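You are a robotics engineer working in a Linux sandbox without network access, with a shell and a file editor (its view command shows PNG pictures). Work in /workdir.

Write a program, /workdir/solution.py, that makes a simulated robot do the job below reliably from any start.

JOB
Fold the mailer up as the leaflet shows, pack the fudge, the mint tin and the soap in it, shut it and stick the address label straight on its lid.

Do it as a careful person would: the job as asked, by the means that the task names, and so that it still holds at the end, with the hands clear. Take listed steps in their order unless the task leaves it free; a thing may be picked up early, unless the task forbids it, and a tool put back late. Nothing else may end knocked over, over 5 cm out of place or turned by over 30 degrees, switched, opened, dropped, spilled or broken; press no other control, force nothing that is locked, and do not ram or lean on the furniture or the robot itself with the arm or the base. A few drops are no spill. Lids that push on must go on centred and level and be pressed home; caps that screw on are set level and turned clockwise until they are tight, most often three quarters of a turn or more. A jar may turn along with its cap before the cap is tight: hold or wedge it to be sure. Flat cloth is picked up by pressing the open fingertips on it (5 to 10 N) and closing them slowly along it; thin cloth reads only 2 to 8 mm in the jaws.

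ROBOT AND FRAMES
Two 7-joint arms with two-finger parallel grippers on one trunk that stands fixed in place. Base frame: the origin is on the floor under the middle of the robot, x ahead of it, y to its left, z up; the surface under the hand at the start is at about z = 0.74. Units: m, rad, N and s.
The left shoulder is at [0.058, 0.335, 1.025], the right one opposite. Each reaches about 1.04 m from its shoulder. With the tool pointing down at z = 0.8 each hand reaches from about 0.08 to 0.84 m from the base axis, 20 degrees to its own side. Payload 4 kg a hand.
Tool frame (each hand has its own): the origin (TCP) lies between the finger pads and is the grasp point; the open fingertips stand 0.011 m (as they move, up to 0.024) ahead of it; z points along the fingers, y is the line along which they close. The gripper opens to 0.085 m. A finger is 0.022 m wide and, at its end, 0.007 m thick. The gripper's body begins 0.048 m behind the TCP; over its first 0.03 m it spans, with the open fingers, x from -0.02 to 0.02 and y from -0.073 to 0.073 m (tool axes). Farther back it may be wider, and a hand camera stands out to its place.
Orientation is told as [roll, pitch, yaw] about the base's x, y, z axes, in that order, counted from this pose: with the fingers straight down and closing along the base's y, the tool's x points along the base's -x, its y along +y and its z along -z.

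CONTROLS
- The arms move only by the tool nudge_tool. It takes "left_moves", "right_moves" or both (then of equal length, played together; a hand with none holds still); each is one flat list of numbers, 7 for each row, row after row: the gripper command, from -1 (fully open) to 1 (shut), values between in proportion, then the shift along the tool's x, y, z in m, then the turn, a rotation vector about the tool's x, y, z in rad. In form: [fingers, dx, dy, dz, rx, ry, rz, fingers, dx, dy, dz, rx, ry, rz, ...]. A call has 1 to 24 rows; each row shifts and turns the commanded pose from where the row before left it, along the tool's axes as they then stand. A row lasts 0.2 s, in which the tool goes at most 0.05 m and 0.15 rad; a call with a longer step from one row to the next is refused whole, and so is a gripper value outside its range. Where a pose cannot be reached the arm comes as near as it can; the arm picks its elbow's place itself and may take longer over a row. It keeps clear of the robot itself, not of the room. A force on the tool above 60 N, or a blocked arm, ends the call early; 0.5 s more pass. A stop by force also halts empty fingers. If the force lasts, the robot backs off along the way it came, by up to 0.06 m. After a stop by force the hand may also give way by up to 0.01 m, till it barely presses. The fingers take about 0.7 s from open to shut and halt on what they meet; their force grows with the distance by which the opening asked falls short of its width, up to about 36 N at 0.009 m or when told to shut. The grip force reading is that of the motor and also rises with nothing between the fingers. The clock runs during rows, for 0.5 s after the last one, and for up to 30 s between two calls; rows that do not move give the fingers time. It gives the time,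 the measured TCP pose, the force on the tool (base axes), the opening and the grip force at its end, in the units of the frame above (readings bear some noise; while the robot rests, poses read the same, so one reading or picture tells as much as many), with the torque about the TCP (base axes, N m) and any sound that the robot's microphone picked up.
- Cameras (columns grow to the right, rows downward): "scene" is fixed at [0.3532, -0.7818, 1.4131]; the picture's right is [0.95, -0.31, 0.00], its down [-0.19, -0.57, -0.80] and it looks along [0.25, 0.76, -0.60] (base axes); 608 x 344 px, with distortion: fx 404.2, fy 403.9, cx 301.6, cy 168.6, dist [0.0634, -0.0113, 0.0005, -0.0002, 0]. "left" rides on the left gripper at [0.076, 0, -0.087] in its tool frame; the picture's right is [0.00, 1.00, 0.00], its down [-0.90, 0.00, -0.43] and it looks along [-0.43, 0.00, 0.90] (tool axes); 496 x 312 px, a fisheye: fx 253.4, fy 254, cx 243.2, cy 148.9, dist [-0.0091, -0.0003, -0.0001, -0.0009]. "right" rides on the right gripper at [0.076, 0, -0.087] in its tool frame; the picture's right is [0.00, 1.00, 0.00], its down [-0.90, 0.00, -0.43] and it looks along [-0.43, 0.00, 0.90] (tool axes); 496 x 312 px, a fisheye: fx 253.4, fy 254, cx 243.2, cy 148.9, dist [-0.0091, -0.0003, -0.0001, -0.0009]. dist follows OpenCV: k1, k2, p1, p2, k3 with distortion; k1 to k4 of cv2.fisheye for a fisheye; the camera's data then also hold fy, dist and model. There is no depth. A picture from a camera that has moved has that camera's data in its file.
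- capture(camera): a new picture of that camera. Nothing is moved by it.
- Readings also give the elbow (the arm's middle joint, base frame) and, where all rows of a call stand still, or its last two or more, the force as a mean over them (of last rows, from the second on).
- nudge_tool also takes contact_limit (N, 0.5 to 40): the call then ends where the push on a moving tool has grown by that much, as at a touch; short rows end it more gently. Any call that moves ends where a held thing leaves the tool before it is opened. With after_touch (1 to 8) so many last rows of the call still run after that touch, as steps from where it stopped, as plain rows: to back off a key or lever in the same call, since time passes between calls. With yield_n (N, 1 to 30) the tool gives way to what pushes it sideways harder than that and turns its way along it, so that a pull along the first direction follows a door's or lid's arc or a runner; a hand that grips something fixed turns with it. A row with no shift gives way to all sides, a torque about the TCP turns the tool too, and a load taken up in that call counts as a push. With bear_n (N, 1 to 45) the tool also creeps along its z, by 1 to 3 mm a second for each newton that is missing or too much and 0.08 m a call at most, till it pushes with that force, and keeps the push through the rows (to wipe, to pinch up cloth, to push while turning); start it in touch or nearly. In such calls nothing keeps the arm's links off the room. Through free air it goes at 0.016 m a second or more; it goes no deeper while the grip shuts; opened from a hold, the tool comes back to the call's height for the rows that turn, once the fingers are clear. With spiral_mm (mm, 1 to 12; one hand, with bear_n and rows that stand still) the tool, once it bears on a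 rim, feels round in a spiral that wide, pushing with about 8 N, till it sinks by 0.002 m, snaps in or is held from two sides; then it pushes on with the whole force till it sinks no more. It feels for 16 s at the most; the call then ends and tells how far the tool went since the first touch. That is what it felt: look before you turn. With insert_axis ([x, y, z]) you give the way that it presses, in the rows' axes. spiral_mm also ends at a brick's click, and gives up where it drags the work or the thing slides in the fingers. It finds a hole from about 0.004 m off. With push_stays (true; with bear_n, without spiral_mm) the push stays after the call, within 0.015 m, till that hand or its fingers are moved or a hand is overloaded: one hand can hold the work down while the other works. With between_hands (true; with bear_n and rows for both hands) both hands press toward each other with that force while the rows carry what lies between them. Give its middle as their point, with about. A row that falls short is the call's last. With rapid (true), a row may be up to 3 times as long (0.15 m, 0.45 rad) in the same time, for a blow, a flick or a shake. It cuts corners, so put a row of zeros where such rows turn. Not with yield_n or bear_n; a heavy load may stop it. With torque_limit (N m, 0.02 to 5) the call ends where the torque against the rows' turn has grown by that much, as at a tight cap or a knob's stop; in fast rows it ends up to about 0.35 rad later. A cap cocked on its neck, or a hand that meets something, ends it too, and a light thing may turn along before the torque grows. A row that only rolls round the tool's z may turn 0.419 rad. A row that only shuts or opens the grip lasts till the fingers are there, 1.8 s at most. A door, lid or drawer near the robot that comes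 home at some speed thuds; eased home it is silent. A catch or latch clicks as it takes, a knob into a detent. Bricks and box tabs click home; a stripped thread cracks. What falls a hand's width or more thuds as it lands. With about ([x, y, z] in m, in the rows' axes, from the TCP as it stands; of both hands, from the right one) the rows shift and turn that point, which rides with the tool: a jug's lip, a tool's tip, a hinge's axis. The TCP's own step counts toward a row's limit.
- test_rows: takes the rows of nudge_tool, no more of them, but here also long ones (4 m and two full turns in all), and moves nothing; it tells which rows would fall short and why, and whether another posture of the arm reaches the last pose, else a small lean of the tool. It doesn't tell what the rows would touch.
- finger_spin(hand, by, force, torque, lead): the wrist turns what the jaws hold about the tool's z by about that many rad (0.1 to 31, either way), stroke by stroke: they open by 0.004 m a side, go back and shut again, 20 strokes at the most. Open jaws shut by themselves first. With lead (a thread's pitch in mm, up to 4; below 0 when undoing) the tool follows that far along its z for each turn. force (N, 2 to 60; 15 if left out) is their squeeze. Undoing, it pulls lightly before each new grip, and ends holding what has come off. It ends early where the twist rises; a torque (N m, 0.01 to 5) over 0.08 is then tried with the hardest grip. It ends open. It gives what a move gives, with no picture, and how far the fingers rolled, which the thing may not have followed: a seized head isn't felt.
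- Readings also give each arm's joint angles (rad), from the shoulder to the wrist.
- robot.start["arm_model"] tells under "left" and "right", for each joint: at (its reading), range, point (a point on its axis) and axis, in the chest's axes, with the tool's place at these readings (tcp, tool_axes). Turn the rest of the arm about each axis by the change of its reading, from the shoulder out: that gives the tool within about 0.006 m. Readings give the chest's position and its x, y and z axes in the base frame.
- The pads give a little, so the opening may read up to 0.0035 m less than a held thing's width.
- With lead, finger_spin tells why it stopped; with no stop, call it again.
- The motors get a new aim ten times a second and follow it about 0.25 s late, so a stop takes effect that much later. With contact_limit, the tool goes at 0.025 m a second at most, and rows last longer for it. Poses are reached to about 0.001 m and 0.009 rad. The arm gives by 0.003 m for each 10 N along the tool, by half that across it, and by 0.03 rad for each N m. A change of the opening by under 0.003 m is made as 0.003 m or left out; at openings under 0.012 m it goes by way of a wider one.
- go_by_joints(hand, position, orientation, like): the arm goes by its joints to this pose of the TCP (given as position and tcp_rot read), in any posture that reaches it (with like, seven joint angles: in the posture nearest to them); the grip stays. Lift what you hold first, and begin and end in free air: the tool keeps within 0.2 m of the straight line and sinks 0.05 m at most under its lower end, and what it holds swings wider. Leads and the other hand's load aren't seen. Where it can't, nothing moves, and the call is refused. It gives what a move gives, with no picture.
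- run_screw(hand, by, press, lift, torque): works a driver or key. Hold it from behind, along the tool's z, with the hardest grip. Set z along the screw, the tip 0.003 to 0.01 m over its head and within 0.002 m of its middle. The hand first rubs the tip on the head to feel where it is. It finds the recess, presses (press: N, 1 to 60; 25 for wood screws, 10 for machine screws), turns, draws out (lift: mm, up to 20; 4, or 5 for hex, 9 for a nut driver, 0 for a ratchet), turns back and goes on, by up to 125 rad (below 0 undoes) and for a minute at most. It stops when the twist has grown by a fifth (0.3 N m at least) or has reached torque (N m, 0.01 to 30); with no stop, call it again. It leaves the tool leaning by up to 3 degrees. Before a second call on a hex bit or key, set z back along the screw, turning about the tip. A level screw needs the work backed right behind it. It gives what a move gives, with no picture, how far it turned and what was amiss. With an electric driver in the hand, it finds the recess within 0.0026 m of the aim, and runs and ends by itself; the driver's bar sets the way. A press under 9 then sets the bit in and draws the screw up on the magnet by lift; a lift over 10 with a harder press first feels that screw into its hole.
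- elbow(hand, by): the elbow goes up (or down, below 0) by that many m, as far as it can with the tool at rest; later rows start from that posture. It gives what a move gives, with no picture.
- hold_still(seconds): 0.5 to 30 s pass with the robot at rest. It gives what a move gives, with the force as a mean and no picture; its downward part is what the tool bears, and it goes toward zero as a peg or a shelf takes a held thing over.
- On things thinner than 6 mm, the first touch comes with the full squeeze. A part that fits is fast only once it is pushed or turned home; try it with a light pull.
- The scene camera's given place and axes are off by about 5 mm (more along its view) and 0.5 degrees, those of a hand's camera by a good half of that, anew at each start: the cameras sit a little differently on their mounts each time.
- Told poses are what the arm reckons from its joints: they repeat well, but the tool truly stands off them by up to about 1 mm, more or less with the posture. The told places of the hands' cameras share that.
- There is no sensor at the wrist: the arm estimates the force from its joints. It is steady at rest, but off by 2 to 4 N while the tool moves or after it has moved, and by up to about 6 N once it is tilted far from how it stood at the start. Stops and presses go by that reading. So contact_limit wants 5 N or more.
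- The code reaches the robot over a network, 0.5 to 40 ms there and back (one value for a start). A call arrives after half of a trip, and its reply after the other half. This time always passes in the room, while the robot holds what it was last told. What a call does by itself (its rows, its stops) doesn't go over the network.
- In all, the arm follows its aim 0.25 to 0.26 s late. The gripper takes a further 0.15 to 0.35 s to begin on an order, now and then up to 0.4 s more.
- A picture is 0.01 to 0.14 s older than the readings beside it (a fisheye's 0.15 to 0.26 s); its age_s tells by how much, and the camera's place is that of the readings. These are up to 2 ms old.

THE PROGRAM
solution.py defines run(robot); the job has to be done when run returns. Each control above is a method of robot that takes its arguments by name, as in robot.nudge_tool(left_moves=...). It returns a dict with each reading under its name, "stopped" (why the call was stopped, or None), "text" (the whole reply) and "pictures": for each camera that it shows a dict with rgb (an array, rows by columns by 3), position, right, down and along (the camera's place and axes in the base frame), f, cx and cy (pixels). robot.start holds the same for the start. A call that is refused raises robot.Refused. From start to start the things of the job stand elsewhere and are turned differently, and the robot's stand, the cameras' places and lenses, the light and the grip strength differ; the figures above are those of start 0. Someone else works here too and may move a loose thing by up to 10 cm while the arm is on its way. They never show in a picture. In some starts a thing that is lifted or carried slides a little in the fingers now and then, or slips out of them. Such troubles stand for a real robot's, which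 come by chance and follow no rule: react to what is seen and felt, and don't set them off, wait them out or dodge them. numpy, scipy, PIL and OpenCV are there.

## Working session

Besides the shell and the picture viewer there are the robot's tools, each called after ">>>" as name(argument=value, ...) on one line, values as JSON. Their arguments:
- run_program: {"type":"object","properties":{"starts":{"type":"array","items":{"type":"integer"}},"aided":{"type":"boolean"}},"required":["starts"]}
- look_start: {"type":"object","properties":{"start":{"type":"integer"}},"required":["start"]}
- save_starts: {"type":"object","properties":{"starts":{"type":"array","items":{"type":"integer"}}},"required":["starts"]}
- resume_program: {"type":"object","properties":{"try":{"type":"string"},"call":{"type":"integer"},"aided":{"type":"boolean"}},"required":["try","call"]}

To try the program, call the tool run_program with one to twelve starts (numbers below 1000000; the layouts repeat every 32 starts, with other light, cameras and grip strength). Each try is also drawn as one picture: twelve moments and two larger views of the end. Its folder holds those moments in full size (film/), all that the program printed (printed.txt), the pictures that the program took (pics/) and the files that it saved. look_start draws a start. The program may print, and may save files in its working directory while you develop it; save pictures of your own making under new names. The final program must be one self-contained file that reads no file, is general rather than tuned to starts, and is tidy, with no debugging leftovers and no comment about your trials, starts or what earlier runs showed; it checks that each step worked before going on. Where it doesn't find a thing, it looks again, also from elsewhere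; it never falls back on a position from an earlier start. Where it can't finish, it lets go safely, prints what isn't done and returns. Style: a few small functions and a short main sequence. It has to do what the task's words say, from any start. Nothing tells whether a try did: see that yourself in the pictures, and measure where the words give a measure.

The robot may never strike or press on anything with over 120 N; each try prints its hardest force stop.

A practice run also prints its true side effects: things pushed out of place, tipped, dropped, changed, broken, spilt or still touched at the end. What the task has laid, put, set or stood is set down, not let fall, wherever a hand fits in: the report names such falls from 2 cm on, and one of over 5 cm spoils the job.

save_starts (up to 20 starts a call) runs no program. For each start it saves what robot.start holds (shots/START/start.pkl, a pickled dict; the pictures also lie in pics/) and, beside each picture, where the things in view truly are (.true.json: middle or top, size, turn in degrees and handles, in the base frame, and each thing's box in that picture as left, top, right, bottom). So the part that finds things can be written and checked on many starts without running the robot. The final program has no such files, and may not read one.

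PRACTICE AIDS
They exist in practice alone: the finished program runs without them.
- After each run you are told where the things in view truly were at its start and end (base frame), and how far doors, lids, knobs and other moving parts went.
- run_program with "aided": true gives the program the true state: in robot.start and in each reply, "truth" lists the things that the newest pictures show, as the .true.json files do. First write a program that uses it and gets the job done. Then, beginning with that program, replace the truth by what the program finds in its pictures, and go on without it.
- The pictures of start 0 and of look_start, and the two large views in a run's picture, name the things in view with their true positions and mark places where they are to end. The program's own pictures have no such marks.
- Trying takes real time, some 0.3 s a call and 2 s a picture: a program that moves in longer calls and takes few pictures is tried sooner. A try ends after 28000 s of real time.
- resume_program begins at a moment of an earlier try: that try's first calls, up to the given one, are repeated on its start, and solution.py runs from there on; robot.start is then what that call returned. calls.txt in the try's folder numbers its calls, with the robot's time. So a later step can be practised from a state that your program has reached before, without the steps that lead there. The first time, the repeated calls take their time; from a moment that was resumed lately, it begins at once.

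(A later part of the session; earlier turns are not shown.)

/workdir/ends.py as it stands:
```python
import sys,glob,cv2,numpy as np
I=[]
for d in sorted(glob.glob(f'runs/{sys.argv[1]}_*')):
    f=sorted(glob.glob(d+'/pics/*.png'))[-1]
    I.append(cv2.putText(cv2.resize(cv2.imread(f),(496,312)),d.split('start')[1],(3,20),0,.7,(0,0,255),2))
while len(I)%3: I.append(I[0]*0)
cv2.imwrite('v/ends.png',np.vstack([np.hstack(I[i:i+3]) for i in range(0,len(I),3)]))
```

View /workdir/v/ends.png

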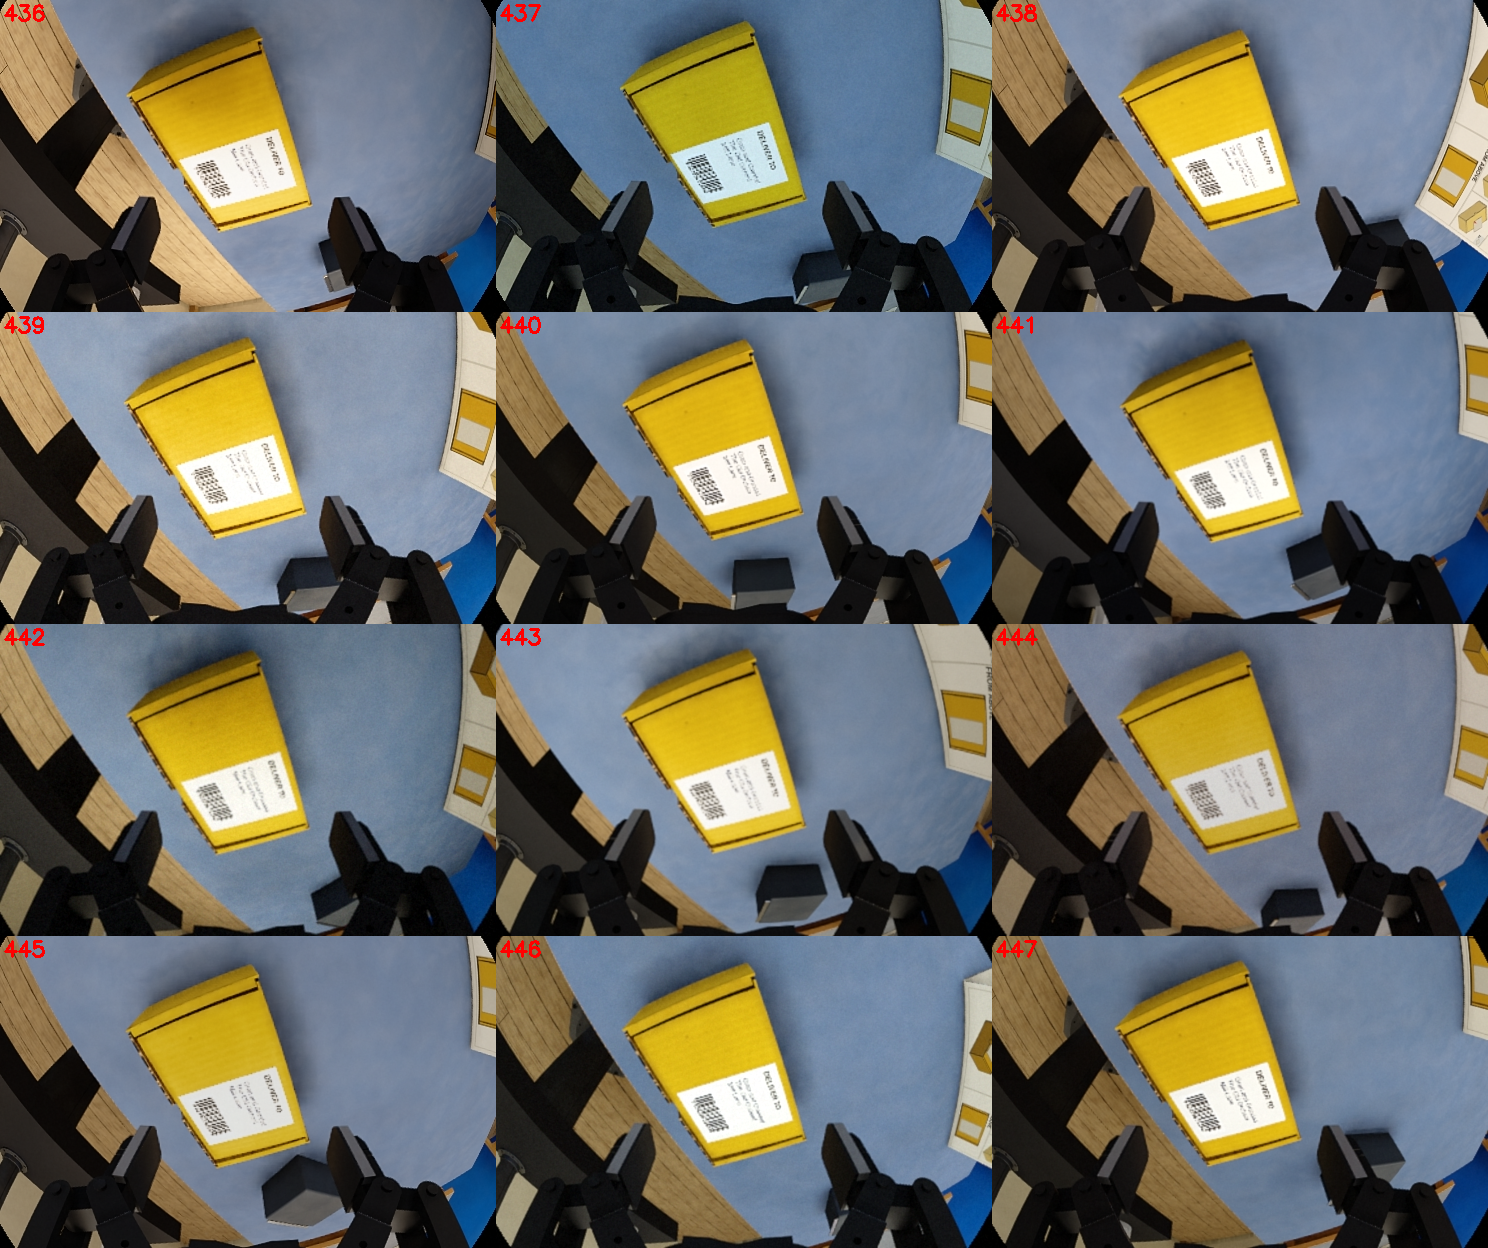

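>>> run_program(starts=[448,449,450,451,452,453,454,455,463,466,467,470])

```text
start 448: the program ran to its end; ended at 1067 s after 618 calls; force stops 0; side effects: none; picture: runs/136_start448/film.png
truly, at the start (base frame, m): mailer middle [0.63, -0.033, 0.741], turned 138.0 degrees; fudge middle [0.671, 0.251, 0.748], turned -102.0 degrees; mailer inside top [0.627, -0.036, 0.743], turned 138.0 degrees; mint tin middle [0.567, 0.365, 0.748], turned -136.0 degrees; soap middle [0.501, 0.246, 0.748], turned 88.0 degrees; address label middle [0.684, -0.423, 0.816], turned -108.0 degrees; mailer lid middle [0.504, -0.17, 0.741], turned to -0.0 degrees (shut 90.0, open 0.0); mailer tuck flap middle [0.445, -0.235, 0.741], turned to -0.0 degrees (shut 90.0, open 0.0); mailer back wall middle [0.566, -0.102, 0.741], turned to -0.0 degrees (shut 90.0, open 0.0); mailer left lid wing middle [0.587, -0.246, 0.741], turned to 0.0 degrees (shut 90.0, open 0.0); mailer right lid wing middle [0.421, -0.094, 0.741], turned to 0.0 degrees (shut 90.0, open 0.0); mailer left back ear middle [0.657, -0.183, 0.741], turned to 0.0 degrees (shut 90.0, open 0.0); mailer right back ear middle [0.478, -0.019, 0.741], turned to 0.0 degrees (shut 90.0, open 0.0); mailer right inner wall middle [0.476, 0.108, 0.741], turned to 0.0 degrees (shut 90.0, open 0.0); mailer left outer wall middle [0.728, -0.123, 0.741], turned to -0.0 degrees (shut 90.0, open 0.0); mailer right wall top middle [0.504, 0.083, 0.741], turned to 0.0 degrees (shut 90.0, open 0.0)
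truly, at the end (base frame, m): address label middle [0.526, 0.005, 0.81], turned -90.0 degrees
truly, parts that move: mailer lid turns from 90 (shut) to 0 (open) degrees: -0 at the start, -3.4 to 91.5 on the way, 91.5 at the end; mailer tuck flap turns from 90 (shut) to 0 (open) degrees: -0 at the start, -0 to 126.4 on the way, 88.1 at the end; mailer back wall turns from 90 (shut) to 0 (open) degrees: -0 at the start, -0 to 143.1 on the way, 90.8 at the end; mailer left lid wing turns from 90 (shut) to 0 (open) degrees: 0 at the start, 0 to 160.7 on the way, 89.2 at the end; mailer right lid wing turns from 90 (shut) to 0 (open) degrees: 0 at the start, 0 to 154 on the way, 91.1 at the end; mailer left back ear turns from 90 (shut) to 0 (open) degrees: 0 at the start, -17.7 to 150.9 on the way, 89.5 at the end; mailer right back ear turns from 90 (shut) to 0 (open) degrees: 0 at the start, -0.9 to 152.1 on the way, 89.5 at the end; mailer right inner wall turns from 90 (shut) to 0 (open) degrees: 0 at the start, -0.1 to 154.6 on the way, 88.6 at the end
Stopped: the label is not stuck on straight. Not done: label mailer

start 449: the program ran to its end; ended at 1011 s after 558 calls; force stops 0; side effects: none; picture: runs/136_start449/film.png
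truly, at the start (base frame, m): mailer middle [0.562, 0.082, 0.741], turned -173.0 degrees; fudge middle [0.675, 0.444, 0.748], turned -35.0 degrees; mailer inside top [0.563, 0.078, 0.743], turned -173.0 degrees; mint tin middle [0.505, 0.554, 0.748], turned -167.0 degrees; soap middle [0.436, 0.397, 0.748], turned -156.0 degrees; address label middle [0.431, -0.327, 0.816], turned -65.0 degrees; mailer right inner wall middle [0.356, 0.058, 0.741], turned to -0.0 degrees (shut 90.0, open 0.0); mailer right wall top middle [0.393, 0.062, 0.741], turned to -0.0 degrees (shut 90.0, open 0.0); mailer right outer wall middle [0.43, 0.066, 0.741], turned to -0.0 degrees (shut 90.0, open 0.0); mailer right back ear middle [0.453, -0.024, 0.741], turned to 0.0 degrees (shut 90.0, open 0.0); mailer right front ear middle [0.431, 0.159, 0.741], turned to -0.0 degrees (shut 90.0, open 0.0); mailer right lid wing middle [0.472, -0.116, 0.741], turned to 0.0 degrees (shut 90.0, open 0.0); mailer back wall middle [0.573, -0.011, 0.741], turned to -0.0 degrees (shut 90.0, open 0.0); mailer front wall middle [0.552, 0.174, 0.741], turned to 0.0 degrees (shut 90.0, open 0.0); mailer lid middle [0.584, -0.103, 0.741], turned to -0.0 degrees (shut 90.0, open 0.0); mailer left front ear middle [0.672, 0.187, 0.741], turned to -0.0 degrees (shut 90.0, open 0.0)
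truly, at the end (base frame, m): address label middle [0.532, 0.003, 0.81], turned -91.0 degrees; label feeder middle [0.461, -0.313, 0.777], turned -65.0 degrees
truly, parts that move: mailer right inner wall turns from 90 (shut) to 0 (open) degrees: -0 at the start, -0 to 154.6 on the way, 89.1 at the end; mailer right wall top turns from 90 (shut) to 0 (open) degrees: -0 at the start, -0 to 94 on the way, 90.3 at the end; mailer right outer wall turns from 90 (shut) to 0 (open) degrees: -0 at the start, -0 to 90.5 on the way, 89.6 at the end; mailer right back ear turns from 90 (shut) to 0 (open) degrees: 0 at the start, -6.4 to 152.4 on the way, 89.5 at the end; mailer right front ear turns from 90 (shut) to 0 (open) degrees: -0 at the start, -5.4 to 156.5 on the way, 89.8 at the end; mailer right lid wing turns from 90 (shut) to 0 (open) degrees: 0 at the start, 0 to 156.7 on the way, 92.8 at the end; mailer back wall turns from 90 (shut) to 0 (open) degrees: -0 at the start, -0 to 144.1 on the way, 90.8 at the end; mailer front wall turns from 90 (shut) to 0 (open) degrees: 0 at the start, -0.1 to 143.9 on the way, 89.3 at the end

start 450: the program ran to its end; ended at 978 s after 552 calls; force stops 0; side effects: none; picture: runs/136_start450/film.png
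truly, at the start (base frame, m): mailer middle [0.487, -0.051, 0.741], turned -85.0 degrees; fudge middle [0.73, 0.322, 0.748], turned -153.0 degrees; mailer inside top [0.491, -0.051, 0.743], turned -85.0 degrees; mint tin middle [0.586, 0.228, 0.748], turned 65.0 degrees; soap middle [0.455, 0.276, 0.748], turned -112.0 degrees; address label middle [0.493, -0.422, 0.816], turned -105.0 degrees; mailer right outer wall middle [0.5, -0.184, 0.741], turned to -0.0 degrees (shut 90.0, open 0.0); mailer right wall top middle [0.503, -0.221, 0.741], turned to 0.0 degrees (shut 90.0, open 0.0); mailer left inner wall middle [0.467, 0.156, 0.741], turned to 0.0 degrees (shut 90.0, open 0.0); mailer right back ear middle [0.59, -0.163, 0.741], turned to 0.0 degrees (shut 90.0, open 0.0); mailer right inner wall middle [0.507, -0.258, 0.741], turned to 0.0 degrees (shut 90.0, open 0.0); mailer left wall top middle [0.471, 0.119, 0.741], turned to 0.0 degrees (shut 90.0, open 0.0); mailer right front ear middle [0.407, -0.181, 0.741], turned to -0.0 degrees (shut 90.0, open 0.0); mailer left outer wall middle [0.474, 0.081, 0.741], turned to -0.0 degrees (shut 90.0, open 0.0); mailer left back ear middle [0.567, 0.078, 0.741], turned to 0.0 degrees (shut 90.0, open 0.0); mailer back wall middle [0.58, -0.042, 0.741], turned to -0.0 degrees (shut 90.0, open 0.0)
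truly, at the end (base frame, m): address label middle [0.534, 0.003, 0.81], turned -91.0 degrees
truly, parts that move: mailer right outer wall turns from 90 (shut) to 0 (open) degrees: -0 at the start, -0 to 90.5 on the way, 89.6 at the end; mailer right wall top turns from 90 (shut) to 0 (open) degrees: 0 at the start, 0 to 94 on the way, 90.6 at the end; mailer left inner wall turns from 90 (shut) to 0 (open) degrees: 0 at the start, -0.1 to 154.5 on the way, 89.6 at the end; mailer right back ear turns from 90 (shut) to 0 (open) degrees: 0 at the start, -5.8 to 150.8 on the way, 89.5 at the end; mailer right inner wall turns from 90 (shut) to 0 (open) degrees: 0 at the start, 0 to 154.6 on the way, 88.8 at the end; mailer left wall top turns from 90 (shut) to 0 (open) degrees: 0 at the start, 0 to 94 on the way, 89.8 at the end; mailer right front ear turns from 90 (shut) to 0 (open) degrees: -0 at the start, -4.7 to 157.7 on the way, 89.6 at the end; mailer left outer wall turns from 90 (shut) to 0 (open) degrees: -0 at the start, -0 to 90.5 on the way, 89.6 at the end

start 451: the program ran to its end; ended at 1067 s after 624 calls; force stops 0; side effects: none; picture: runs/136_start451/film.png
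truly, at the start (base frame, m): mailer middle [0.498, -0.136, 0.741], turned -15.0 degrees; fudge middle [0.607, 0.387, 0.748], turned -107.0 degrees; mailer inside top [0.499, -0.132, 0.743], turned -15.0 degrees; mint tin middle [0.424, 0.188, 0.748], turned 91.0 degrees; soap middle [0.361, 0.407, 0.748], turned -178.0 degrees; address label middle [0.475, -0.386, 0.816], turned -121.0 degrees; mailer back wall middle [0.522, -0.046, 0.741], turned to -0.0 degrees (shut 90.0, open 0.0); mailer front wall middle [0.475, -0.226, 0.741], turned to 0.0 degrees (shut 90.0, open 0.0); mailer right outer wall middle [0.627, -0.17, 0.741], turned to -0.0 degrees (shut 90.0, open 0.0); mailer right back ear middle [0.639, -0.078, 0.741], turned to 0.0 degrees (shut 90.0, open 0.0); mailer right front ear middle [0.592, -0.256, 0.741], turned to -0.0 degrees (shut 90.0, open 0.0); mailer tuck flap middle [0.567, 0.129, 0.741], turned to -0.0 degrees (shut 90.0, open 0.0); mailer right wall top middle [0.664, -0.179, 0.741], turned to 0.0 degrees (shut 90.0, open 0.0); mailer left outer wall middle [0.37, -0.103, 0.741], turned to -0.0 degrees (shut 90.0, open 0.0); mailer left back ear middle [0.404, -0.016, 0.741], turned to 0.0 degrees (shut 90.0, open 0.0); mailer left front ear middle [0.358, -0.195, 0.741], turned to -0.0 degrees (shut 90.0, open 0.0)
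truly, at the end (base frame, m): address label middle [0.535, 0.005, 0.81], turned -91.0 degrees
truly, parts that move: mailer back wall turns from 90 (shut) to 0 (open) degrees: -0 at the start, -0 to 143.2 on the way, 90.8 at the end; mailer front wall turns from 90 (shut) to 0 (open) degrees: 0 at the start, -0.1 to 142.9 on the way, 89.4 at the end; mailer right outer wall turns from 90 (shut) to 0 (open) degrees: -0 at the start, -0 to 90.5 on the way, 89.6 at the end; mailer right back ear turns from 90 (shut) to 0 (open) degrees: 0 at the start, -1 to 150.4 on the way, 89.5 at the end; mailer right front ear turns from 90 (shut) to 0 (open) degrees: -0 at the start, -1 to 156.5 on the way, 89.6 at the end; mailer tuck flap turns from 90 (shut) to 0 (open) degrees: -0 at the start, -0 to 128.1 on the way, 88.2 at the end; mailer right wall top turns from 90 (shut) to 0 (open) degrees: 0 at the start, 0 to 94 on the way, 90.8 at the end; mailer left outer wall turns from 90 (shut) to 0 (open) degrees: -0 at the start, -0 to 90.5 on the way, 89.6 at the end

start 452: the program ran to its end; ended at 989 s after 559 calls; force stops 0; side effects: none; picture: runs/136_start452/film.png
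truly, at the start (base frame, m): mailer middle [0.519, -0.041, 0.741], turned -99.0 degrees; fudge middle [0.629, 0.341, 0.748], turned -99.0 degrees; mailer inside top [0.523, -0.041, 0.743], turned -99.0 degrees; mint tin middle [0.685, 0.147, 0.748], turned -136.0 degrees; soap middle [0.506, 0.275, 0.748], turned -150.0 degrees; address label middle [0.658, -0.347, 0.816], turned -64.0 degrees; mailer right outer wall middle [0.499, -0.172, 0.741], turned to -0.0 degrees (shut 90.0, open 0.0); mailer right back ear middle [0.591, -0.174, 0.741], turned to 0.0 degrees (shut 90.0, open 0.0); mailer right wall top middle [0.493, -0.209, 0.741], turned to 0.0 degrees (shut 90.0, open 0.0); mailer right inner wall middle [0.487, -0.246, 0.741], turned to 0.0 degrees (shut 90.0, open 0.0); mailer right front ear middle [0.409, -0.146, 0.741], turned to -0.0 degrees (shut 90.0, open 0.0); mailer back wall middle [0.611, -0.055, 0.741], turned to -0.0 degrees (shut 90.0, open 0.0); mailer left inner wall middle [0.55, 0.165, 0.741], turned to 0.0 degrees (shut 90.0, open 0.0); mailer front wall middle [0.427, -0.026, 0.741], turned to 0.0 degrees (shut 90.0, open 0.0); mailer right lid wing middle [0.685, -0.18, 0.741], turned to 0.0 degrees (shut 90.0, open 0.0); mailer left wall top middle [0.545, 0.128, 0.741], turned to 0.0 degrees (shut 90.0, open 0.0)
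truly, at the end (base frame, m): address label middle [0.534, 0.0, 0.81], turned -91.0 degrees
truly, parts that move: mailer right outer wall turns from 90 (shut) to 0 (open) degrees: -0 at the start, -0 to 90.5 on the way, 89.6 at the end; mailer right back ear turns from 90 (shut) to 0 (open) degrees: 0 at the start, -5.5 to 150.5 on the way, 89.5 at the end; mailer right wall top turns from 90 (shut) to 0 (open) degrees: 0 at the start, 0 to 94 on the way, 91 at the end; mailer right inner wall turns from 90 (shut) to 0 (open) degrees: 0 at the start, 0 to 154.5 on the way, 88.4 at the end; mailer right front ear turns from 90 (shut) to 0 (open) degrees: -0 at the start, -5.3 to 156.5 on the way, 89.6 at the end; mailer back wall turns from 90 (shut) to 0 (open) degrees: -0 at the start, -0.1 to 143.7 on the way, 90.8 at the end; mailer left inner wall turns from 90 (shut) to 0 (open) degrees: 0 at the start, -0.1 to 154.5 on the way, 91.7 at the end; mailer front wall turns from 90 (shut) to 0 (open) degrees: 0 at the start, 0 to 143.9 on the way, 89.4 at the end

start 453: the program ran to its end; ended at 1003 s after 565 calls; force stops 0; side effects: none; picture: runs/136_start453/film.png
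truly, at the start (base frame, m): mailer middle [0.549, 0.037, 0.741], turned -120.0 degrees; fudge middle [0.613, 0.496, 0.748], turned -83.0 degrees; mailer inside top [0.553, 0.035, 0.743], turned -120.0 degrees; mint tin middle [0.736, 0.302, 0.748], turned 1.0 degrees; soap middle [0.588, 0.335, 0.748], turned 79.0 degrees; address label middle [0.577, -0.331, 0.816], turned -69.0 degrees; mailer right back ear middle [0.568, -0.114, 0.741], turned to 0.0 degrees (shut 90.0, open 0.0); mailer right outer wall middle [0.482, -0.078, 0.741], turned to -0.0 degrees (shut 90.0, open 0.0); mailer right wall top middle [0.463, -0.111, 0.741], turned to 0.0 degrees (shut 90.0, open 0.0); mailer right inner wall middle [0.444, -0.143, 0.741], turned to 0.0 degrees (shut 90.0, open 0.0); mailer right lid wing middle [0.653, -0.154, 0.741], turned to 0.0 degrees (shut 90.0, open 0.0); mailer back wall middle [0.63, -0.01, 0.741], turned to -0.0 degrees (shut 90.0, open 0.0); mailer right front ear middle [0.409, -0.022, 0.741], turned to -0.0 degrees (shut 90.0, open 0.0); label feeder middle [0.608, -0.319, 0.777], turned -69.0 degrees; mailer lid middle [0.709, -0.057, 0.741], turned to -0.0 degrees (shut 90.0, open 0.0); mailer front wall middle [0.469, 0.084, 0.741], turned to 0.0 degrees (shut 90.0, open 0.0)
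truly, at the end (base frame, m): address label middle [0.534, 0.002, 0.81], turned -91.0 degrees
truly, parts that move: mailer right back ear turns from 90 (shut) to 0 (open) degrees: 0 at the start, -4.3 to 151.6 on the way, 89.5 at the end; mailer right outer wall turns from 90 (shut) to 0 (open) degrees: -0 at the start, -0 to 90.5 on the way, 89.6 at the end; mailer right wall top turns from 90 (shut) to 0 (open) degrees: 0 at the start, 0 to 94 on the way, 90.5 at the end; mailer right inner wall turns from 90 (shut) to 0 (open) degrees: 0 at the start, -0.1 to 154.6 on the way, 88.9 at the end; mailer right lid wing turns from 90 (shut) to 0 (open) degrees: 0 at the start, 0 to 158.5 on the way, 92.8 at the end; mailer back wall turns from 90 (shut) to 0 (open) degrees: -0 at the start, -0 to 143.3 on the way, 90.8 at the end; mailer right front ear turns from 90 (shut) to 0 (open) degrees: -0 at the start, -1.1 to 156.8 on the way, 89.6 at the end; mailer lid turns from 90 (shut) to 0 (open) degrees: -0 at the start, -3.4 to 91.5 on the way, 91.5 at the end

start 454: the program ran to its end; ended at 1062 s after 603 calls; force stops 1, the hardest at 60 N; side effects: none; picture: runs/136_start454/film.png
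truly, at the start (base frame, m): mailer middle [0.63, -0.032, 0.741], turned 74.0 degrees; fudge middle [0.741, 0.407, 0.748], turned 30.0 degrees; mailer inside top [0.626, -0.031, 0.743], turned 74.0 degrees; mint tin middle [0.517, 0.197, 0.748], turned 143.0 degrees; soap middle [0.609, 0.333, 0.748], turned 50.0 degrees; address label middle [0.577, -0.465, 0.816], turned -62.0 degrees; mailer left back ear middle [0.507, -0.123, 0.741], turned to 0.0 degrees (shut 90.0, open 0.0); mailer left outer wall middle [0.592, -0.16, 0.741], turned to -0.0 degrees (shut 90.0, open 0.0); mailer left wall top middle [0.582, -0.196, 0.741], turned to 0.0 degrees (shut 90.0, open 0.0); mailer left lid wing middle [0.42, -0.088, 0.741], turned to 0.0 degrees (shut 90.0, open 0.0); mailer back wall middle [0.54, -0.006, 0.741], turned to -0.0 degrees (shut 90.0, open 0.0); mailer left inner wall middle [0.571, -0.232, 0.741], turned to 0.0 degrees (shut 90.0, open 0.0); mailer right inner wall middle [0.688, 0.167, 0.741], turned to 0.0 degrees (shut 90.0, open 0.0); mailer right back ear middle [0.576, 0.11, 0.741], turned to 0.0 degrees (shut 90.0, open 0.0); mailer right lid wing middle [0.483, 0.128, 0.741], turned to 0.0 degrees (shut 90.0, open 0.0); mailer lid middle [0.452, 0.02, 0.741], turned to -0.0 degrees (shut 90.0, open 0.0)
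truly, at the end (base frame, m): address label middle [0.536, 0.001, 0.81], turned -91.0 degrees
truly, parts that move: mailer left back ear turns from 90 (shut) to 0 (open) degrees: 0 at the start, -17.2 to 150.3 on the way, 89.5 at the end; mailer left outer wall turns from 90 (shut) to 0 (open) degrees: -0 at the start, -0 to 90.5 on the way, 89.6 at the end; mailer left wall top turns from 90 (shut) to 0 (open) degrees: 0 at the start, 0 to 94 on the way, 89.2 at the end; mailer left lid wing turns from 90 (shut) to 0 (open) degrees: 0 at the start, 0 to 162.2 on the way, 89.8 at the end; mailer back wall turns from 90 (shut) to 0 (open) degrees: -0 at the start, -0 to 143.3 on the way, 90.8 at the end; mailer left inner wall turns from 90 (shut) to 0 (open) degrees: 0 at the start, 0 to 154.4 on the way, 90.2 at the end; mailer right inner wall turns from 90 (shut) to 0 (open) degrees: 0 at the start, -0.1 to 154.6 on the way, 88.8 at the end; mailer right back ear turns from 90 (shut) to 0 (open) degrees: 0 at the start, -4.5 to 151.9 on the way, 89.5 at the end

start 455: the program ran to its end; ended at 1031 s after 574 calls; force stops 0; side effects: none; picture: runs/136_start455/film.png
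truly, at the start (base frame, m): mailer middle [0.53, 0.086, 0.741], turned -106.0 degrees; fudge middle [0.653, 0.422, 0.748], turned 162.0 degrees; mailer inside top [0.534, 0.085, 0.743], turned -106.0 degrees; mint tin middle [0.721, 0.273, 0.748], turned -170.0 degrees; soap middle [0.527, 0.437, 0.748], turned 118.0 degrees; address label middle [0.508, -0.313, 0.816], turned -109.0 degrees; mailer right wall top middle [0.482, -0.078, 0.741], turned to 0.0 degrees (shut 90.0, open 0.0); mailer right inner wall middle [0.472, -0.114, 0.741], turned to 0.0 degrees (shut 90.0, open 0.0); mailer right back ear middle [0.584, -0.056, 0.741], turned to 0.0 degrees (shut 90.0, open 0.0); mailer right outer wall middle [0.493, -0.042, 0.741], turned to -0.0 degrees (shut 90.0, open 0.0); mailer right lid wing middle [0.677, -0.074, 0.741], turned to 0.0 degrees (shut 90.0, open 0.0); mailer right front ear middle [0.407, -0.005, 0.741], turned to -0.0 degrees (shut 90.0, open 0.0); label feeder middle [0.54, -0.324, 0.777], turned -109.0 degrees; mailer back wall middle [0.62, 0.06, 0.741], turned to -0.0 degrees (shut 90.0, open 0.0); mailer left inner wall middle [0.588, 0.286, 0.741], turned to 0.0 degrees (shut 90.0, open 0.0); mailer left front ear middle [0.475, 0.228, 0.741], turned to -0.0 degrees (shut 90.0, open 0.0)
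truly, at the end (base frame, m): address label middle [0.536, 0.006, 0.81], turned -91.0 degrees
truly, parts that move: mailer right wall top turns from 90 (shut) to 0 (open) degrees: 0 at the start, 0 to 94 on the way, 90.7 at the end; mailer right inner wall turns from 90 (shut) to 0 (open) degrees: 0 at the start, 0 to 154.5 on the way, 88.7 at the end; mailer right back ear turns from 90 (shut) to 0 (open) degrees: 0 at the start, -5.6 to 148.8 on the way, 89.5 at the end; mailer right outer wall turns from 90 (shut) to 0 (open) degrees: -0 at the start, -0 to 90.5 on the way, 89.6 at the end; mailer right lid wing turns from 90 (shut) to 0 (open) degrees: 0 at the start, 0 to 154 on the way, 90 at the end; mailer right front ear turns from 90 (shut) to 0 (open) degrees: -0 at the start, -5.7 to 157.9 on the way, 89.7 at the end; mailer back wall turns from 90 (shut) to 0 (open) degrees: -0 at the start, -0 to 143.8 on the way, 90.8 at the end; mailer left inner wall turns from 90 (shut) to 0 (open) degrees: 0 at the start, 0 to 154.5 on the way, 93.8 at the end

start 463: the program ran to its end; ended at 956 s after 532 calls; force stops 0; side effects: none; picture: runs/136_start463/film.png
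truly, at the start (base frame, m): mailer middle [0.496, 0.001, 0.741], turned -93.0 degrees; fudge middle [0.788, 0.176, 0.748], turned -34.0 degrees; mailer inside top [0.5, 0.0, 0.743], turned -93.0 degrees; mint tin middle [0.607, 0.335, 0.748], turned -76.0 degrees; soap middle [0.72, 0.339, 0.748], turned -93.0 degrees; address label middle [0.537, -0.445, 0.816], turned -80.0 degrees; mailer left inner wall middle [0.507, 0.209, 0.741], turned to 0.0 degrees (shut 90.0, open 0.0); mailer left wall top middle [0.505, 0.171, 0.741], turned to 0.0 degrees (shut 90.0, open 0.0); mailer right front ear middle [0.398, -0.116, 0.741], turned to -0.0 degrees (shut 90.0, open 0.0); mailer right wall top middle [0.488, -0.17, 0.741], turned to 0.0 degrees (shut 90.0, open 0.0); mailer right outer wall middle [0.49, -0.132, 0.741], turned to -0.0 degrees (shut 90.0, open 0.0); mailer right inner wall middle [0.486, -0.207, 0.741], turned to 0.0 degrees (shut 90.0, open 0.0); mailer left outer wall middle [0.503, 0.133, 0.741], turned to -0.0 degrees (shut 90.0, open 0.0); mailer left front ear middle [0.41, 0.126, 0.741], turned to -0.0 degrees (shut 90.0, open 0.0); mailer right back ear middle [0.582, -0.125, 0.741], turned to 0.0 degrees (shut 90.0, open 0.0); mailer left back ear middle [0.594, 0.117, 0.741], turned to 0.0 degrees (shut 90.0, open 0.0)
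truly, at the end (base frame, m): address label middle [0.535, -0.001, 0.81], turned -92.0 degrees
truly, parts that move: mailer left inner wall turns from 90 (shut) to 0 (open) degrees: 0 at the start, 0 to 154.5 on the way, 90.1 at the end; mailer left wall top turns from 90 (shut) to 0 (open) degrees: 0 at the start, 0 to 94 on the way, 89.3 at the end; mailer right front ear turns from 90 (shut) to 0 (open) degrees: -0 at the start, -4.6 to 155.1 on the way, 89.7 at the end; mailer right wall top turns from 90 (shut) to 0 (open) degrees: 0 at the start, 0 to 94 on the way, 90.5 at the end; mailer right outer wall turns from 90 (shut) to 0 (open) degrees: -0 at the start, -0 to 90.5 on the way, 89.6 at the end; mailer right inner wall turns from 90 (shut) to 0 (open) degrees: 0 at the start, 0 to 154.5 on the way, 88.9 at the end; mailer left outer wall turns from 90 (shut) to 0 (open) degrees: -0 at the start, -0 to 90.5 on the way, 89.6 at the end; mailer left front ear turns from 90 (shut) to 0 (open) degrees: -0 at the start, -17.1 to 155.8 on the way, 89.5 at the end

start 466: the program ran to its end; ended at 1093 s after 616 calls; force stops 0; side effects: none; picture: runs/136_start466/film.png
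truly, at the start (base frame, m): mailer middle [0.634, 0.065, 0.741], turned 140.0 degrees; fudge middle [0.733, 0.349, 0.748], turned 84.0 degrees; mailer inside top [0.631, 0.062, 0.743], turned 140.0 degrees; mint tin middle [0.508, 0.338, 0.748], turned -108.0 degrees; soap middle [0.456, 0.428, 0.748], turned 169.0 degrees; address label middle [0.518, -0.36, 0.816], turned -90.0 degrees; mailer lid middle [0.516, -0.078, 0.741], turned to -0.0 degrees (shut 90.0, open 0.0); mailer tuck flap middle [0.46, -0.146, 0.741], turned to -0.0 degrees (shut 90.0, open 0.0); mailer left lid wing middle [0.603, -0.15, 0.741], turned to 0.0 degrees (shut 90.0, open 0.0); mailer back wall middle [0.574, -0.007, 0.741], turned to -0.0 degrees (shut 90.0, open 0.0); mailer left back ear middle [0.669, -0.083, 0.741], turned to 0.0 degrees (shut 90.0, open 0.0); mailer right lid wing middle [0.429, -0.007, 0.741], turned to 0.0 degrees (shut 90.0, open 0.0); mailer right back ear middle [0.482, 0.071, 0.741], turned to 0.0 degrees (shut 90.0, open 0.0); label feeder middle [0.551, -0.36, 0.777], turned -90.0 degrees; mailer left outer wall middle [0.737, -0.02, 0.741], turned to -0.0 degrees (shut 90.0, open 0.0); mailer left wall top middle [0.766, -0.044, 0.741], turned to 0.0 degrees (shut 90.0, open 0.0)
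truly, at the end (base frame, m): address label middle [0.535, 0.003, 0.81], turned -90.0 degrees
truly, parts that move: mailer lid turns from 90 (shut) to 0 (open) degrees: -0 at the start, -3.9 to 91.5 on the way, 91.5 at the end; mailer tuck flap turns from 90 (shut) to 0 (open) degrees: -0 at the start, -0 to 127.2 on the way, 88.1 at the end; mailer left lid wing turns from 90 (shut) to 0 (open) degrees: 0 at the start, 0 to 161.1 on the way, 90 at the end; mailer back wall turns from 90 (shut) to 0 (open) degrees: -0 at the start, -0 to 143.8 on the way, 90.8 at the end; mailer left back ear turns from 90 (shut) to 0 (open) degrees: 0 at the start, -18 to 150.9 on the way, 89.5 at the end; mailer right lid wing turns from 90 (shut) to 0 (open) degrees: 0 at the start, 0 to 156.7 on the way, 92.7 at the end; mailer right back ear turns from 90 (shut) to 0 (open) degrees: 0 at the start, -5.8 to 151.9 on the way, 89.5 at the end; mailer left outer wall turns from 90 (shut) to 0 (open) degrees: -0 at the start, -0 to 90.5 on the way, 89.6 at the end

start 467: the program ran to its end; ended at 1038 s after 576 calls; force stops 0; side effects: none; picture: runs/136_start467/film.png
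truly, at the start (base frame, m): mailer middle [0.55, -0.092, 0.741], turned -77.0 degrees; fudge middle [0.61, 0.241, 0.748], turned -161.0 degrees; mailer inside top [0.554, -0.091, 0.743], turned -77.0 degrees; mint tin middle [0.574, 0.365, 0.748], turned 138.0 degrees; soap middle [0.728, 0.177, 0.748], turned 177.0 degrees; address label middle [0.718, -0.457, 0.816], turned -52.0 degrees; mailer right wall top middle [0.589, -0.258, 0.741], turned to 0.0 degrees (shut 90.0, open 0.0); mailer right front ear middle [0.488, -0.231, 0.741], turned to -0.0 degrees (shut 90.0, open 0.0); mailer right outer wall middle [0.58, -0.222, 0.741], turned to -0.0 degrees (shut 90.0, open 0.0); mailer right inner wall middle [0.597, -0.295, 0.741], turned to 0.0 degrees (shut 90.0, open 0.0); mailer left inner wall middle [0.504, 0.111, 0.741], turned to 0.0 degrees (shut 90.0, open 0.0); mailer left wall top middle [0.512, 0.075, 0.741], turned to 0.0 degrees (shut 90.0, open 0.0); mailer right back ear middle [0.667, -0.19, 0.741], turned to 0.0 degrees (shut 90.0, open 0.0); mailer front wall middle [0.46, -0.113, 0.741], turned to 0.0 degrees (shut 90.0, open 0.0); mailer left outer wall middle [0.521, 0.038, 0.741], turned to -0.0 degrees (shut 90.0, open 0.0); mailer left back ear middle [0.613, 0.047, 0.741], turned to 0.0 degrees (shut 90.0, open 0.0)
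truly, at the end (base frame, m): address label middle [0.534, 0.003, 0.81], turned -91.0 degrees
truly, parts that move: mailer right wall top turns from 90 (shut) to 0 (open) degrees: 0 at the start, 0 to 94 on the way, 90.6 at the end; mailer right front ear turns from 90 (shut) to 0 (open) degrees: -0 at the start, -5.8 to 158.9 on the way, 89.7 at the end; mailer right outer wall turns from 90 (shut) to 0 (open) degrees: -0 at the start, -0 to 90.5 on the way, 89.6 at the end; mailer right inner wall turns from 90 (shut) to 0 (open) degrees: 0 at the start, -0.1 to 154.6 on the way, 88.8 at the end; mailer left inner wall turns from 90 (shut) to 0 (open) degrees: 0 at the start, -0.1 to 154.5 on the way, 92.7 at the end; mailer left wall top turns from 90 (shut) to 0 (open) degrees: 0 at the start, 0 to 91.5 on the way, 86.7 at the end; mailer right back ear turns from 90 (shut) to 0 (open) degrees: 0 at the start, -5.5 to 150 on the way, 89.5 at the end; mailer front wall turns from 90 (shut) to 0 (open) degrees: 0 at the start, 0 to 144.1 on the way, 89.3 at the end

start 470: the program ran to its end; ended at 1010 s after 566 calls; force stops 0; side effects: none; picture: runs/136_start470/film.png
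truly, at the start (base frame, m): mailer middle [0.519, -0.096, 0.741], turned -101.0 degrees; fudge middle [0.762, 0.332, 0.748], turned 163.0 degrees; mailer inside top [0.523, -0.097, 0.743], turned -101.0 degrees; mint tin middle [0.61, 0.315, 0.748], turned 33.0 degrees; soap middle [0.802, 0.153, 0.748], turned 66.0 degrees; address label middle [0.694, -0.358, 0.816], turned -111.0 degrees; mailer left inner wall middle [0.56, 0.108, 0.741], turned to 0.0 degrees (shut 90.0, open 0.0); mailer left wall top middle [0.553, 0.071, 0.741], turned to 0.0 degrees (shut 90.0, open 0.0); mailer left front ear middle [0.453, 0.041, 0.741], turned to -0.0 degrees (shut 90.0, open 0.0); mailer left outer wall middle [0.545, 0.034, 0.741], turned to -0.0 degrees (shut 90.0, open 0.0); mailer right outer wall middle [0.493, -0.227, 0.741], turned to -0.0 degrees (shut 90.0, open 0.0); mailer right back ear middle [0.586, -0.233, 0.741], turned to 0.0 degrees (shut 90.0, open 0.0); mailer right wall top middle [0.486, -0.264, 0.741], turned to 0.0 degrees (shut 90.0, open 0.0); mailer back wall middle [0.611, -0.115, 0.741], turned to -0.0 degrees (shut 90.0, open 0.0); mailer right front ear middle [0.405, -0.197, 0.741], turned to -0.0 degrees (shut 90.0, open 0.0); mailer front wall middle [0.428, -0.078, 0.741], turned to 0.0 degrees (shut 90.0, open 0.0)
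truly, at the end (base frame, m): address label middle [0.533, 0.002, 0.81], turned -91.0 degrees
truly, parts that move: mailer left inner wall turns from 90 (shut) to 0 (open) degrees: 0 at the start, -0.1 to 153.4 on the way, 89.1 at the end; mailer left wall top turns from 90 (shut) to 0 (open) degrees: 0 at the start, 0 to 94 on the way, 90.3 at the end; mailer left front ear turns from 90 (shut) to 0 (open) degrees: -0 at the start, -15 to 155.2 on the way, 89.5 at the end; mailer left outer wall turns from 90 (shut) to 0 (open) degrees: -0 at the start, -0 to 90.4 on the way, 89.6 at the end; mailer right outer wall turns from 90 (shut) to 0 (open) degrees: -0 at the start, -0 to 90.5 on the way, 89.6 at the end; mailer right back ear turns from 90 (shut) to 0 (open) degrees: 0 at the start, -3.7 to 148.6 on the way, 89.5 at the end; mailer right wall top turns from 90 (shut) to 0 (open) degrees: 0 at the start, 0 to 92.6 on the way, 90.6 at the end; mailer back wall turns from 90 (shut) to 0 (open) degrees: -0 at the start, -0 to 143.3 on the way, 90.8 at the end
```

```bash
cd /workdir; python3 ends.py 136; grep -v "nudge_tool$\|hold_still$\|go_by_joints$\|capture$" runs/136_start454/calls.txt | head; tail -32 runs/136_start448/calls.txt; ls runs/136_start448/pics | tail -40
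```

```text
587 988.3 s hold_still
588 988.3 s capture
589 992.5 s nudge_tool
590 994.7 s nudge_tool
591 996.7 s nudge_tool
592 999.4 s nudge_tool
593 1004.1 s nudge_tool
594 1010.2 s nudge_tool
595 1014.5 s nudge_tool
596 1016.6 s nudge_tool
597 1018.3 s nudge_tool
598 1023.4 s nudge_tool
599 1025.1 s nudge_tool
600 1026.4 s nudge_tool
601 1031.5 s nudge_tool
602 1032.4 s nudge_tool
603 1033.7 s nudge_tool
604 1038.8 s nudge_tool
605 1039.8 s nudge_tool
606 1040.8 s nudge_tool
607 1042.1 s nudge_tool
608 1045.4 s nudge_tool
609 1046.4 s hold_still
610 1046.4 s capture
611 1047.6 s nudge_tool
612 1048.7 s nudge_tool
613 1054.0 s nudge_tool
614 1056.2 s nudge_tool
615 1057.3 s nudge_tool
616 1058.4 s nudge_tool
617 1063.7 s nudge_tool
618 1066.6 s nudge_tool
541_left.json
541_left.png
548_left.json
548_left.png
559_left.json
559_left.png
567_left.json
567_left.png
572_left.json
572_left.png
573_right.json
573_right.png
579_right.json
579_right.png
587_right.json
587_right.png
592_left.json
592_left.png
593_right.json
593_right.png
615_left.json
615_left.png
616_right.json
616_right.png
619_right.json
619_right.png
622_right.json
622_right.png
625_right.json
625_right.png
628_right.json
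628_right.png
634_right.json
634_right.png
637_left.json
637_left.png
644_left.json
644_left.png
667_left.json
667_left.png
```

View /workdir/v/ends.png

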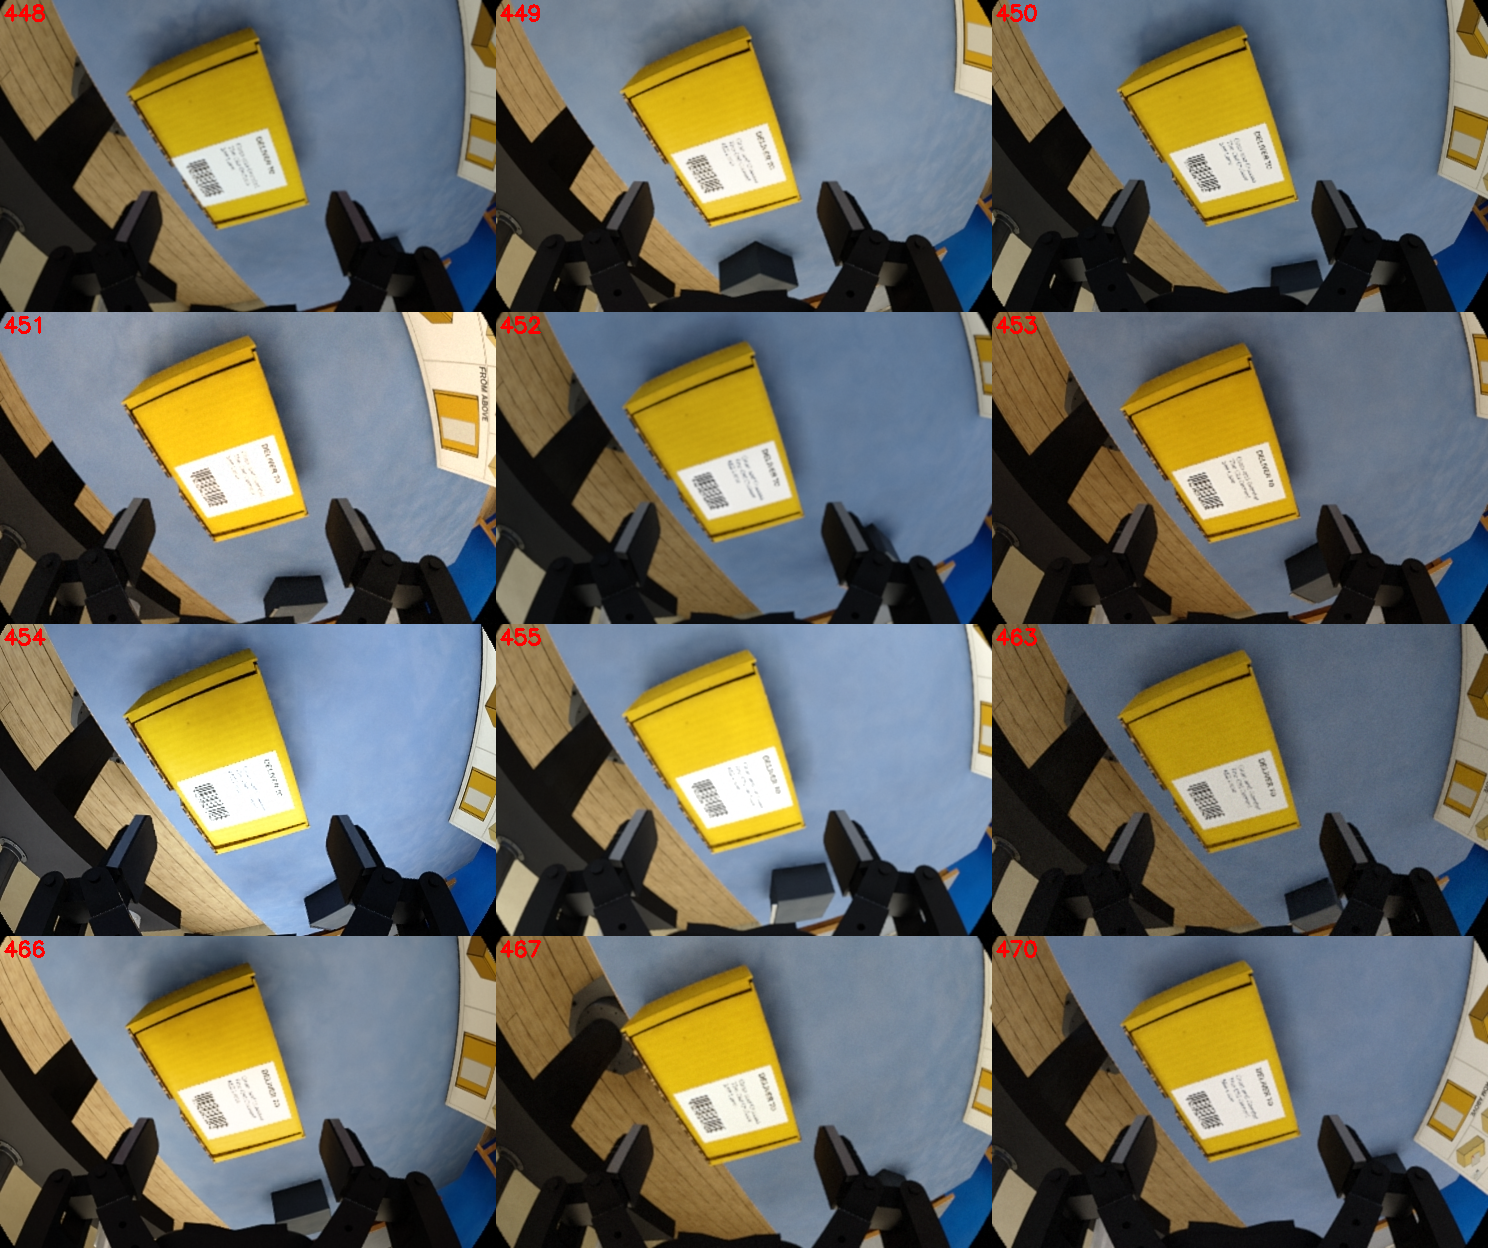

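```bash
cd /workdir && wc -l src/*; cat src/0_*.py src/1_*.py | head -330
```

```text
  149 src/1_geo.py
  160 src/2_see.py
  183 src/3_arms.py
  227 src/4_lay.py
  242 src/5_fold.py
   44 src/6_pack.py
  107 src/7_shut.py
  121 src/8_label.py
   31 src/9_main.py
 1264 total
"""Fold a mailer, pack three goods in it, shut it and label it.

Poses are 4 x 4 matrices, lengths are in m and angles in degrees. The mailer's frame lies on the
table under the middle of its base: X to its right, Y to its back, z up. A hand and the side of the
mailer that it works on are both told by a sign: LEFT or RIGHT.
"""
import contextlib
import functools
import re

import cv2
import numpy as np
from numpy.linalg import inv, norm
from scipy.ndimage import map_coordinates
from scipy.spatial.transform import Rotation

LEFT, RIGHT, FRONT, BACK = -1, 1, -1, 1
HANDS = {LEFT: 'left', RIGHT: 'right'}
TABLE = 0.74
CARD = 0.0025
GOODS = {'mint tin': (0.080, 0.048), 'soap': (0.074, 0.046), 'fudge': (0.110, 0.054)}
GOODS_HEIGHT = 0.016
ROUNDING = 0.0017  # by how much their rounded edges make the goods look smaller
LABEL, FEEDER_HEIGHT = (0.076, 0.100), 0.0758


class Failed(Exception):
    """A step of the job could not be done."""


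class Blocked(Failed):
    """A move was stopped by the force on a hand."""


class Slipped(Failed):
    """What a hand carried has left its fingers."""


# ---------------------------------------------------------------- geometry

def sin(a):
    return np.sin(np.radians(a))


def cos(a):
    return np.cos(np.radians(a))


def frame(rotation=np.eye(3), place=(0, 0, 0)):
    pose = np.eye(4)
    pose[:3, :3], pose[:3, 3] = rotation, place
    return pose


def shift(x=0, y=0, z=0):
    return frame(place=(x, y, z))


def turn(axis, a):
    return frame(cv2.Rodrigues(np.radians(a) * np.eye(3)['xyz'.index(axis)])[0])


def fold(a):
    return turn('y', -a)


def point(pose, x=0, y=0, z=0):
    return (pose @ [x, y, z, 1])[:3]


def on_table(x, y, yaw=-90, **_):
    """A frame on the table. At -90 degrees its Y points away from the robot."""
    return shift(x, y, TABLE) @ turn('z', yaw)


def twist(a, b):
    return Rotation.from_matrix(a[:3, :3].T @ b[:3, :3]).as_rotvec()


def blend(a, b, t):
    return frame(a[:3, :3] @ cv2.Rodrigues(t * twist(a, b))[0], point(a) + t * (point(b) - point(a)))


def near(offset, distance, angle):
    return offset is not None and norm(point(offset)) < distance and abs(offset[1, 0]) < sin(angle)


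def wrap(a, low=-180, period=360):
    return (a - low) % period + low


# ---------------------------------------------------------------- the things' shapes

def wall_hinge(end):
    return shift(0, end * 0.059, CARD / 2) @ turn('z', end * 90)


def side_hinge(side):
    return shift(side * 0.0983, 0, CARD / 2) @ turn('z', 90 - side * 90)


def ear_hinge(side, end, wall):
    return wall_hinge(end) @ fold(wall) @ shift(0, -side * end * 0.095) @ turn('z', -side * end * 90)


def plates(name, state):
    """A thing as plates (frame, outline in mm, thickness); state holds the mailer's crease angles."""
    def strip(length, half, start=0):
        return (start, -half), (length, -half), (length, half), (start, half)

    def crease(*key):
        return fold(state.get(key, 0))

    if name != 'mailer':
        size = LABEL if name == 'label' else np.subtract(GOODS[name], ROUNDING)
        z, thick = (FEEDER_HEIGHT, 0) if name == 'label' else (GOODS_HEIGHT / 2, GOODS_HEIGHT)
        return [(shift(z=z + state.get('z', 0)), strip(500 * size[0], 500 * size[1], -500 * size[0]), thick)]
    ear = (0, 2), (49, 2.5), (53, 6), (53, 50.5), (29, 64.5), (0, 66)
    wing = (0, 2.5), (9, 4.5), (22, 10.5), (35, 20.5), (46, 33), (59, 52), (59, 87), (0, 108)
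    flap = (0, -81.5), (42, -81.5), (56, -75.5), (62, -61.5), (62, 61.5), (56, 75.5), (42, 81.5), (0, 81.5)
    lid = wall_hinge(BACK) @ crease('wall', BACK) @ shift(0.069) @ crease('lid')
    parts = [(shift(z=CARD / 2), strip(98.3, 59, -98.3)), (lid, strip(114.7, 87)),
             (lid @ shift(0.1147) @ crease('flap'), flap)]
    for s in (-1, 1):
        outer = side_hinge(s) @ crease('outer', s)
        top = outer @ shift(0.069) @ crease('top', s)
        parts += [(wall_hinge(s) @ crease('wall', s), strip(68.5 + s / 2, 95)), (outer, strip(69, 59)),
                  (top, strip(6.9, 55.5)), (top @ shift(0.0069) @ crease('inner', s), strip(65.3, 53)),
                  (lid @ shift(0, -s * 0.087) @ turn('z', -s * 90) @ crease('wing', s), [(x, s * y) for x, y in wing])]
        parts += [(ear_hinge(s, end, state.get(('wall', end), 0)) @ crease('ear', s, end),
                   [(x, s * end * y) for x, y in ear]) for end in (FRONT, BACK)]
    return [(pose, outline, CARD) for pose, outline in parts]


@functools.lru_cache(None)
def rim(outline, thick):
    """Points along a plate's edge, on both faces."""
    corners = np.array(outline) / 1000
    edge = np.vstack([np.linspace(a, b, int(norm(b - a) / 0.004) + 1, endpoint=False)
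                      for a, b in zip(corners, np.roll(corners, -1, 0))])
    return np.array([(x, y, z, 1) for z in (-thick / 2, thick / 2) for x, y in edge])


def rims(name, state):
    """The edge points of all of a thing's plates in the base frame, and where each plate's points end."""
    place = on_table(state['x'], state['y'], state['yaw'])
    each = [rim(tuple(outline), thick) @ (place @ pose)[:3].T for pose, outline, thick in plates(name, state)]
    return np.vstack(each), np.cumsum([len(points) for points in each])[:-1]
cat: 'src/0_*.py': No such file or directory
```

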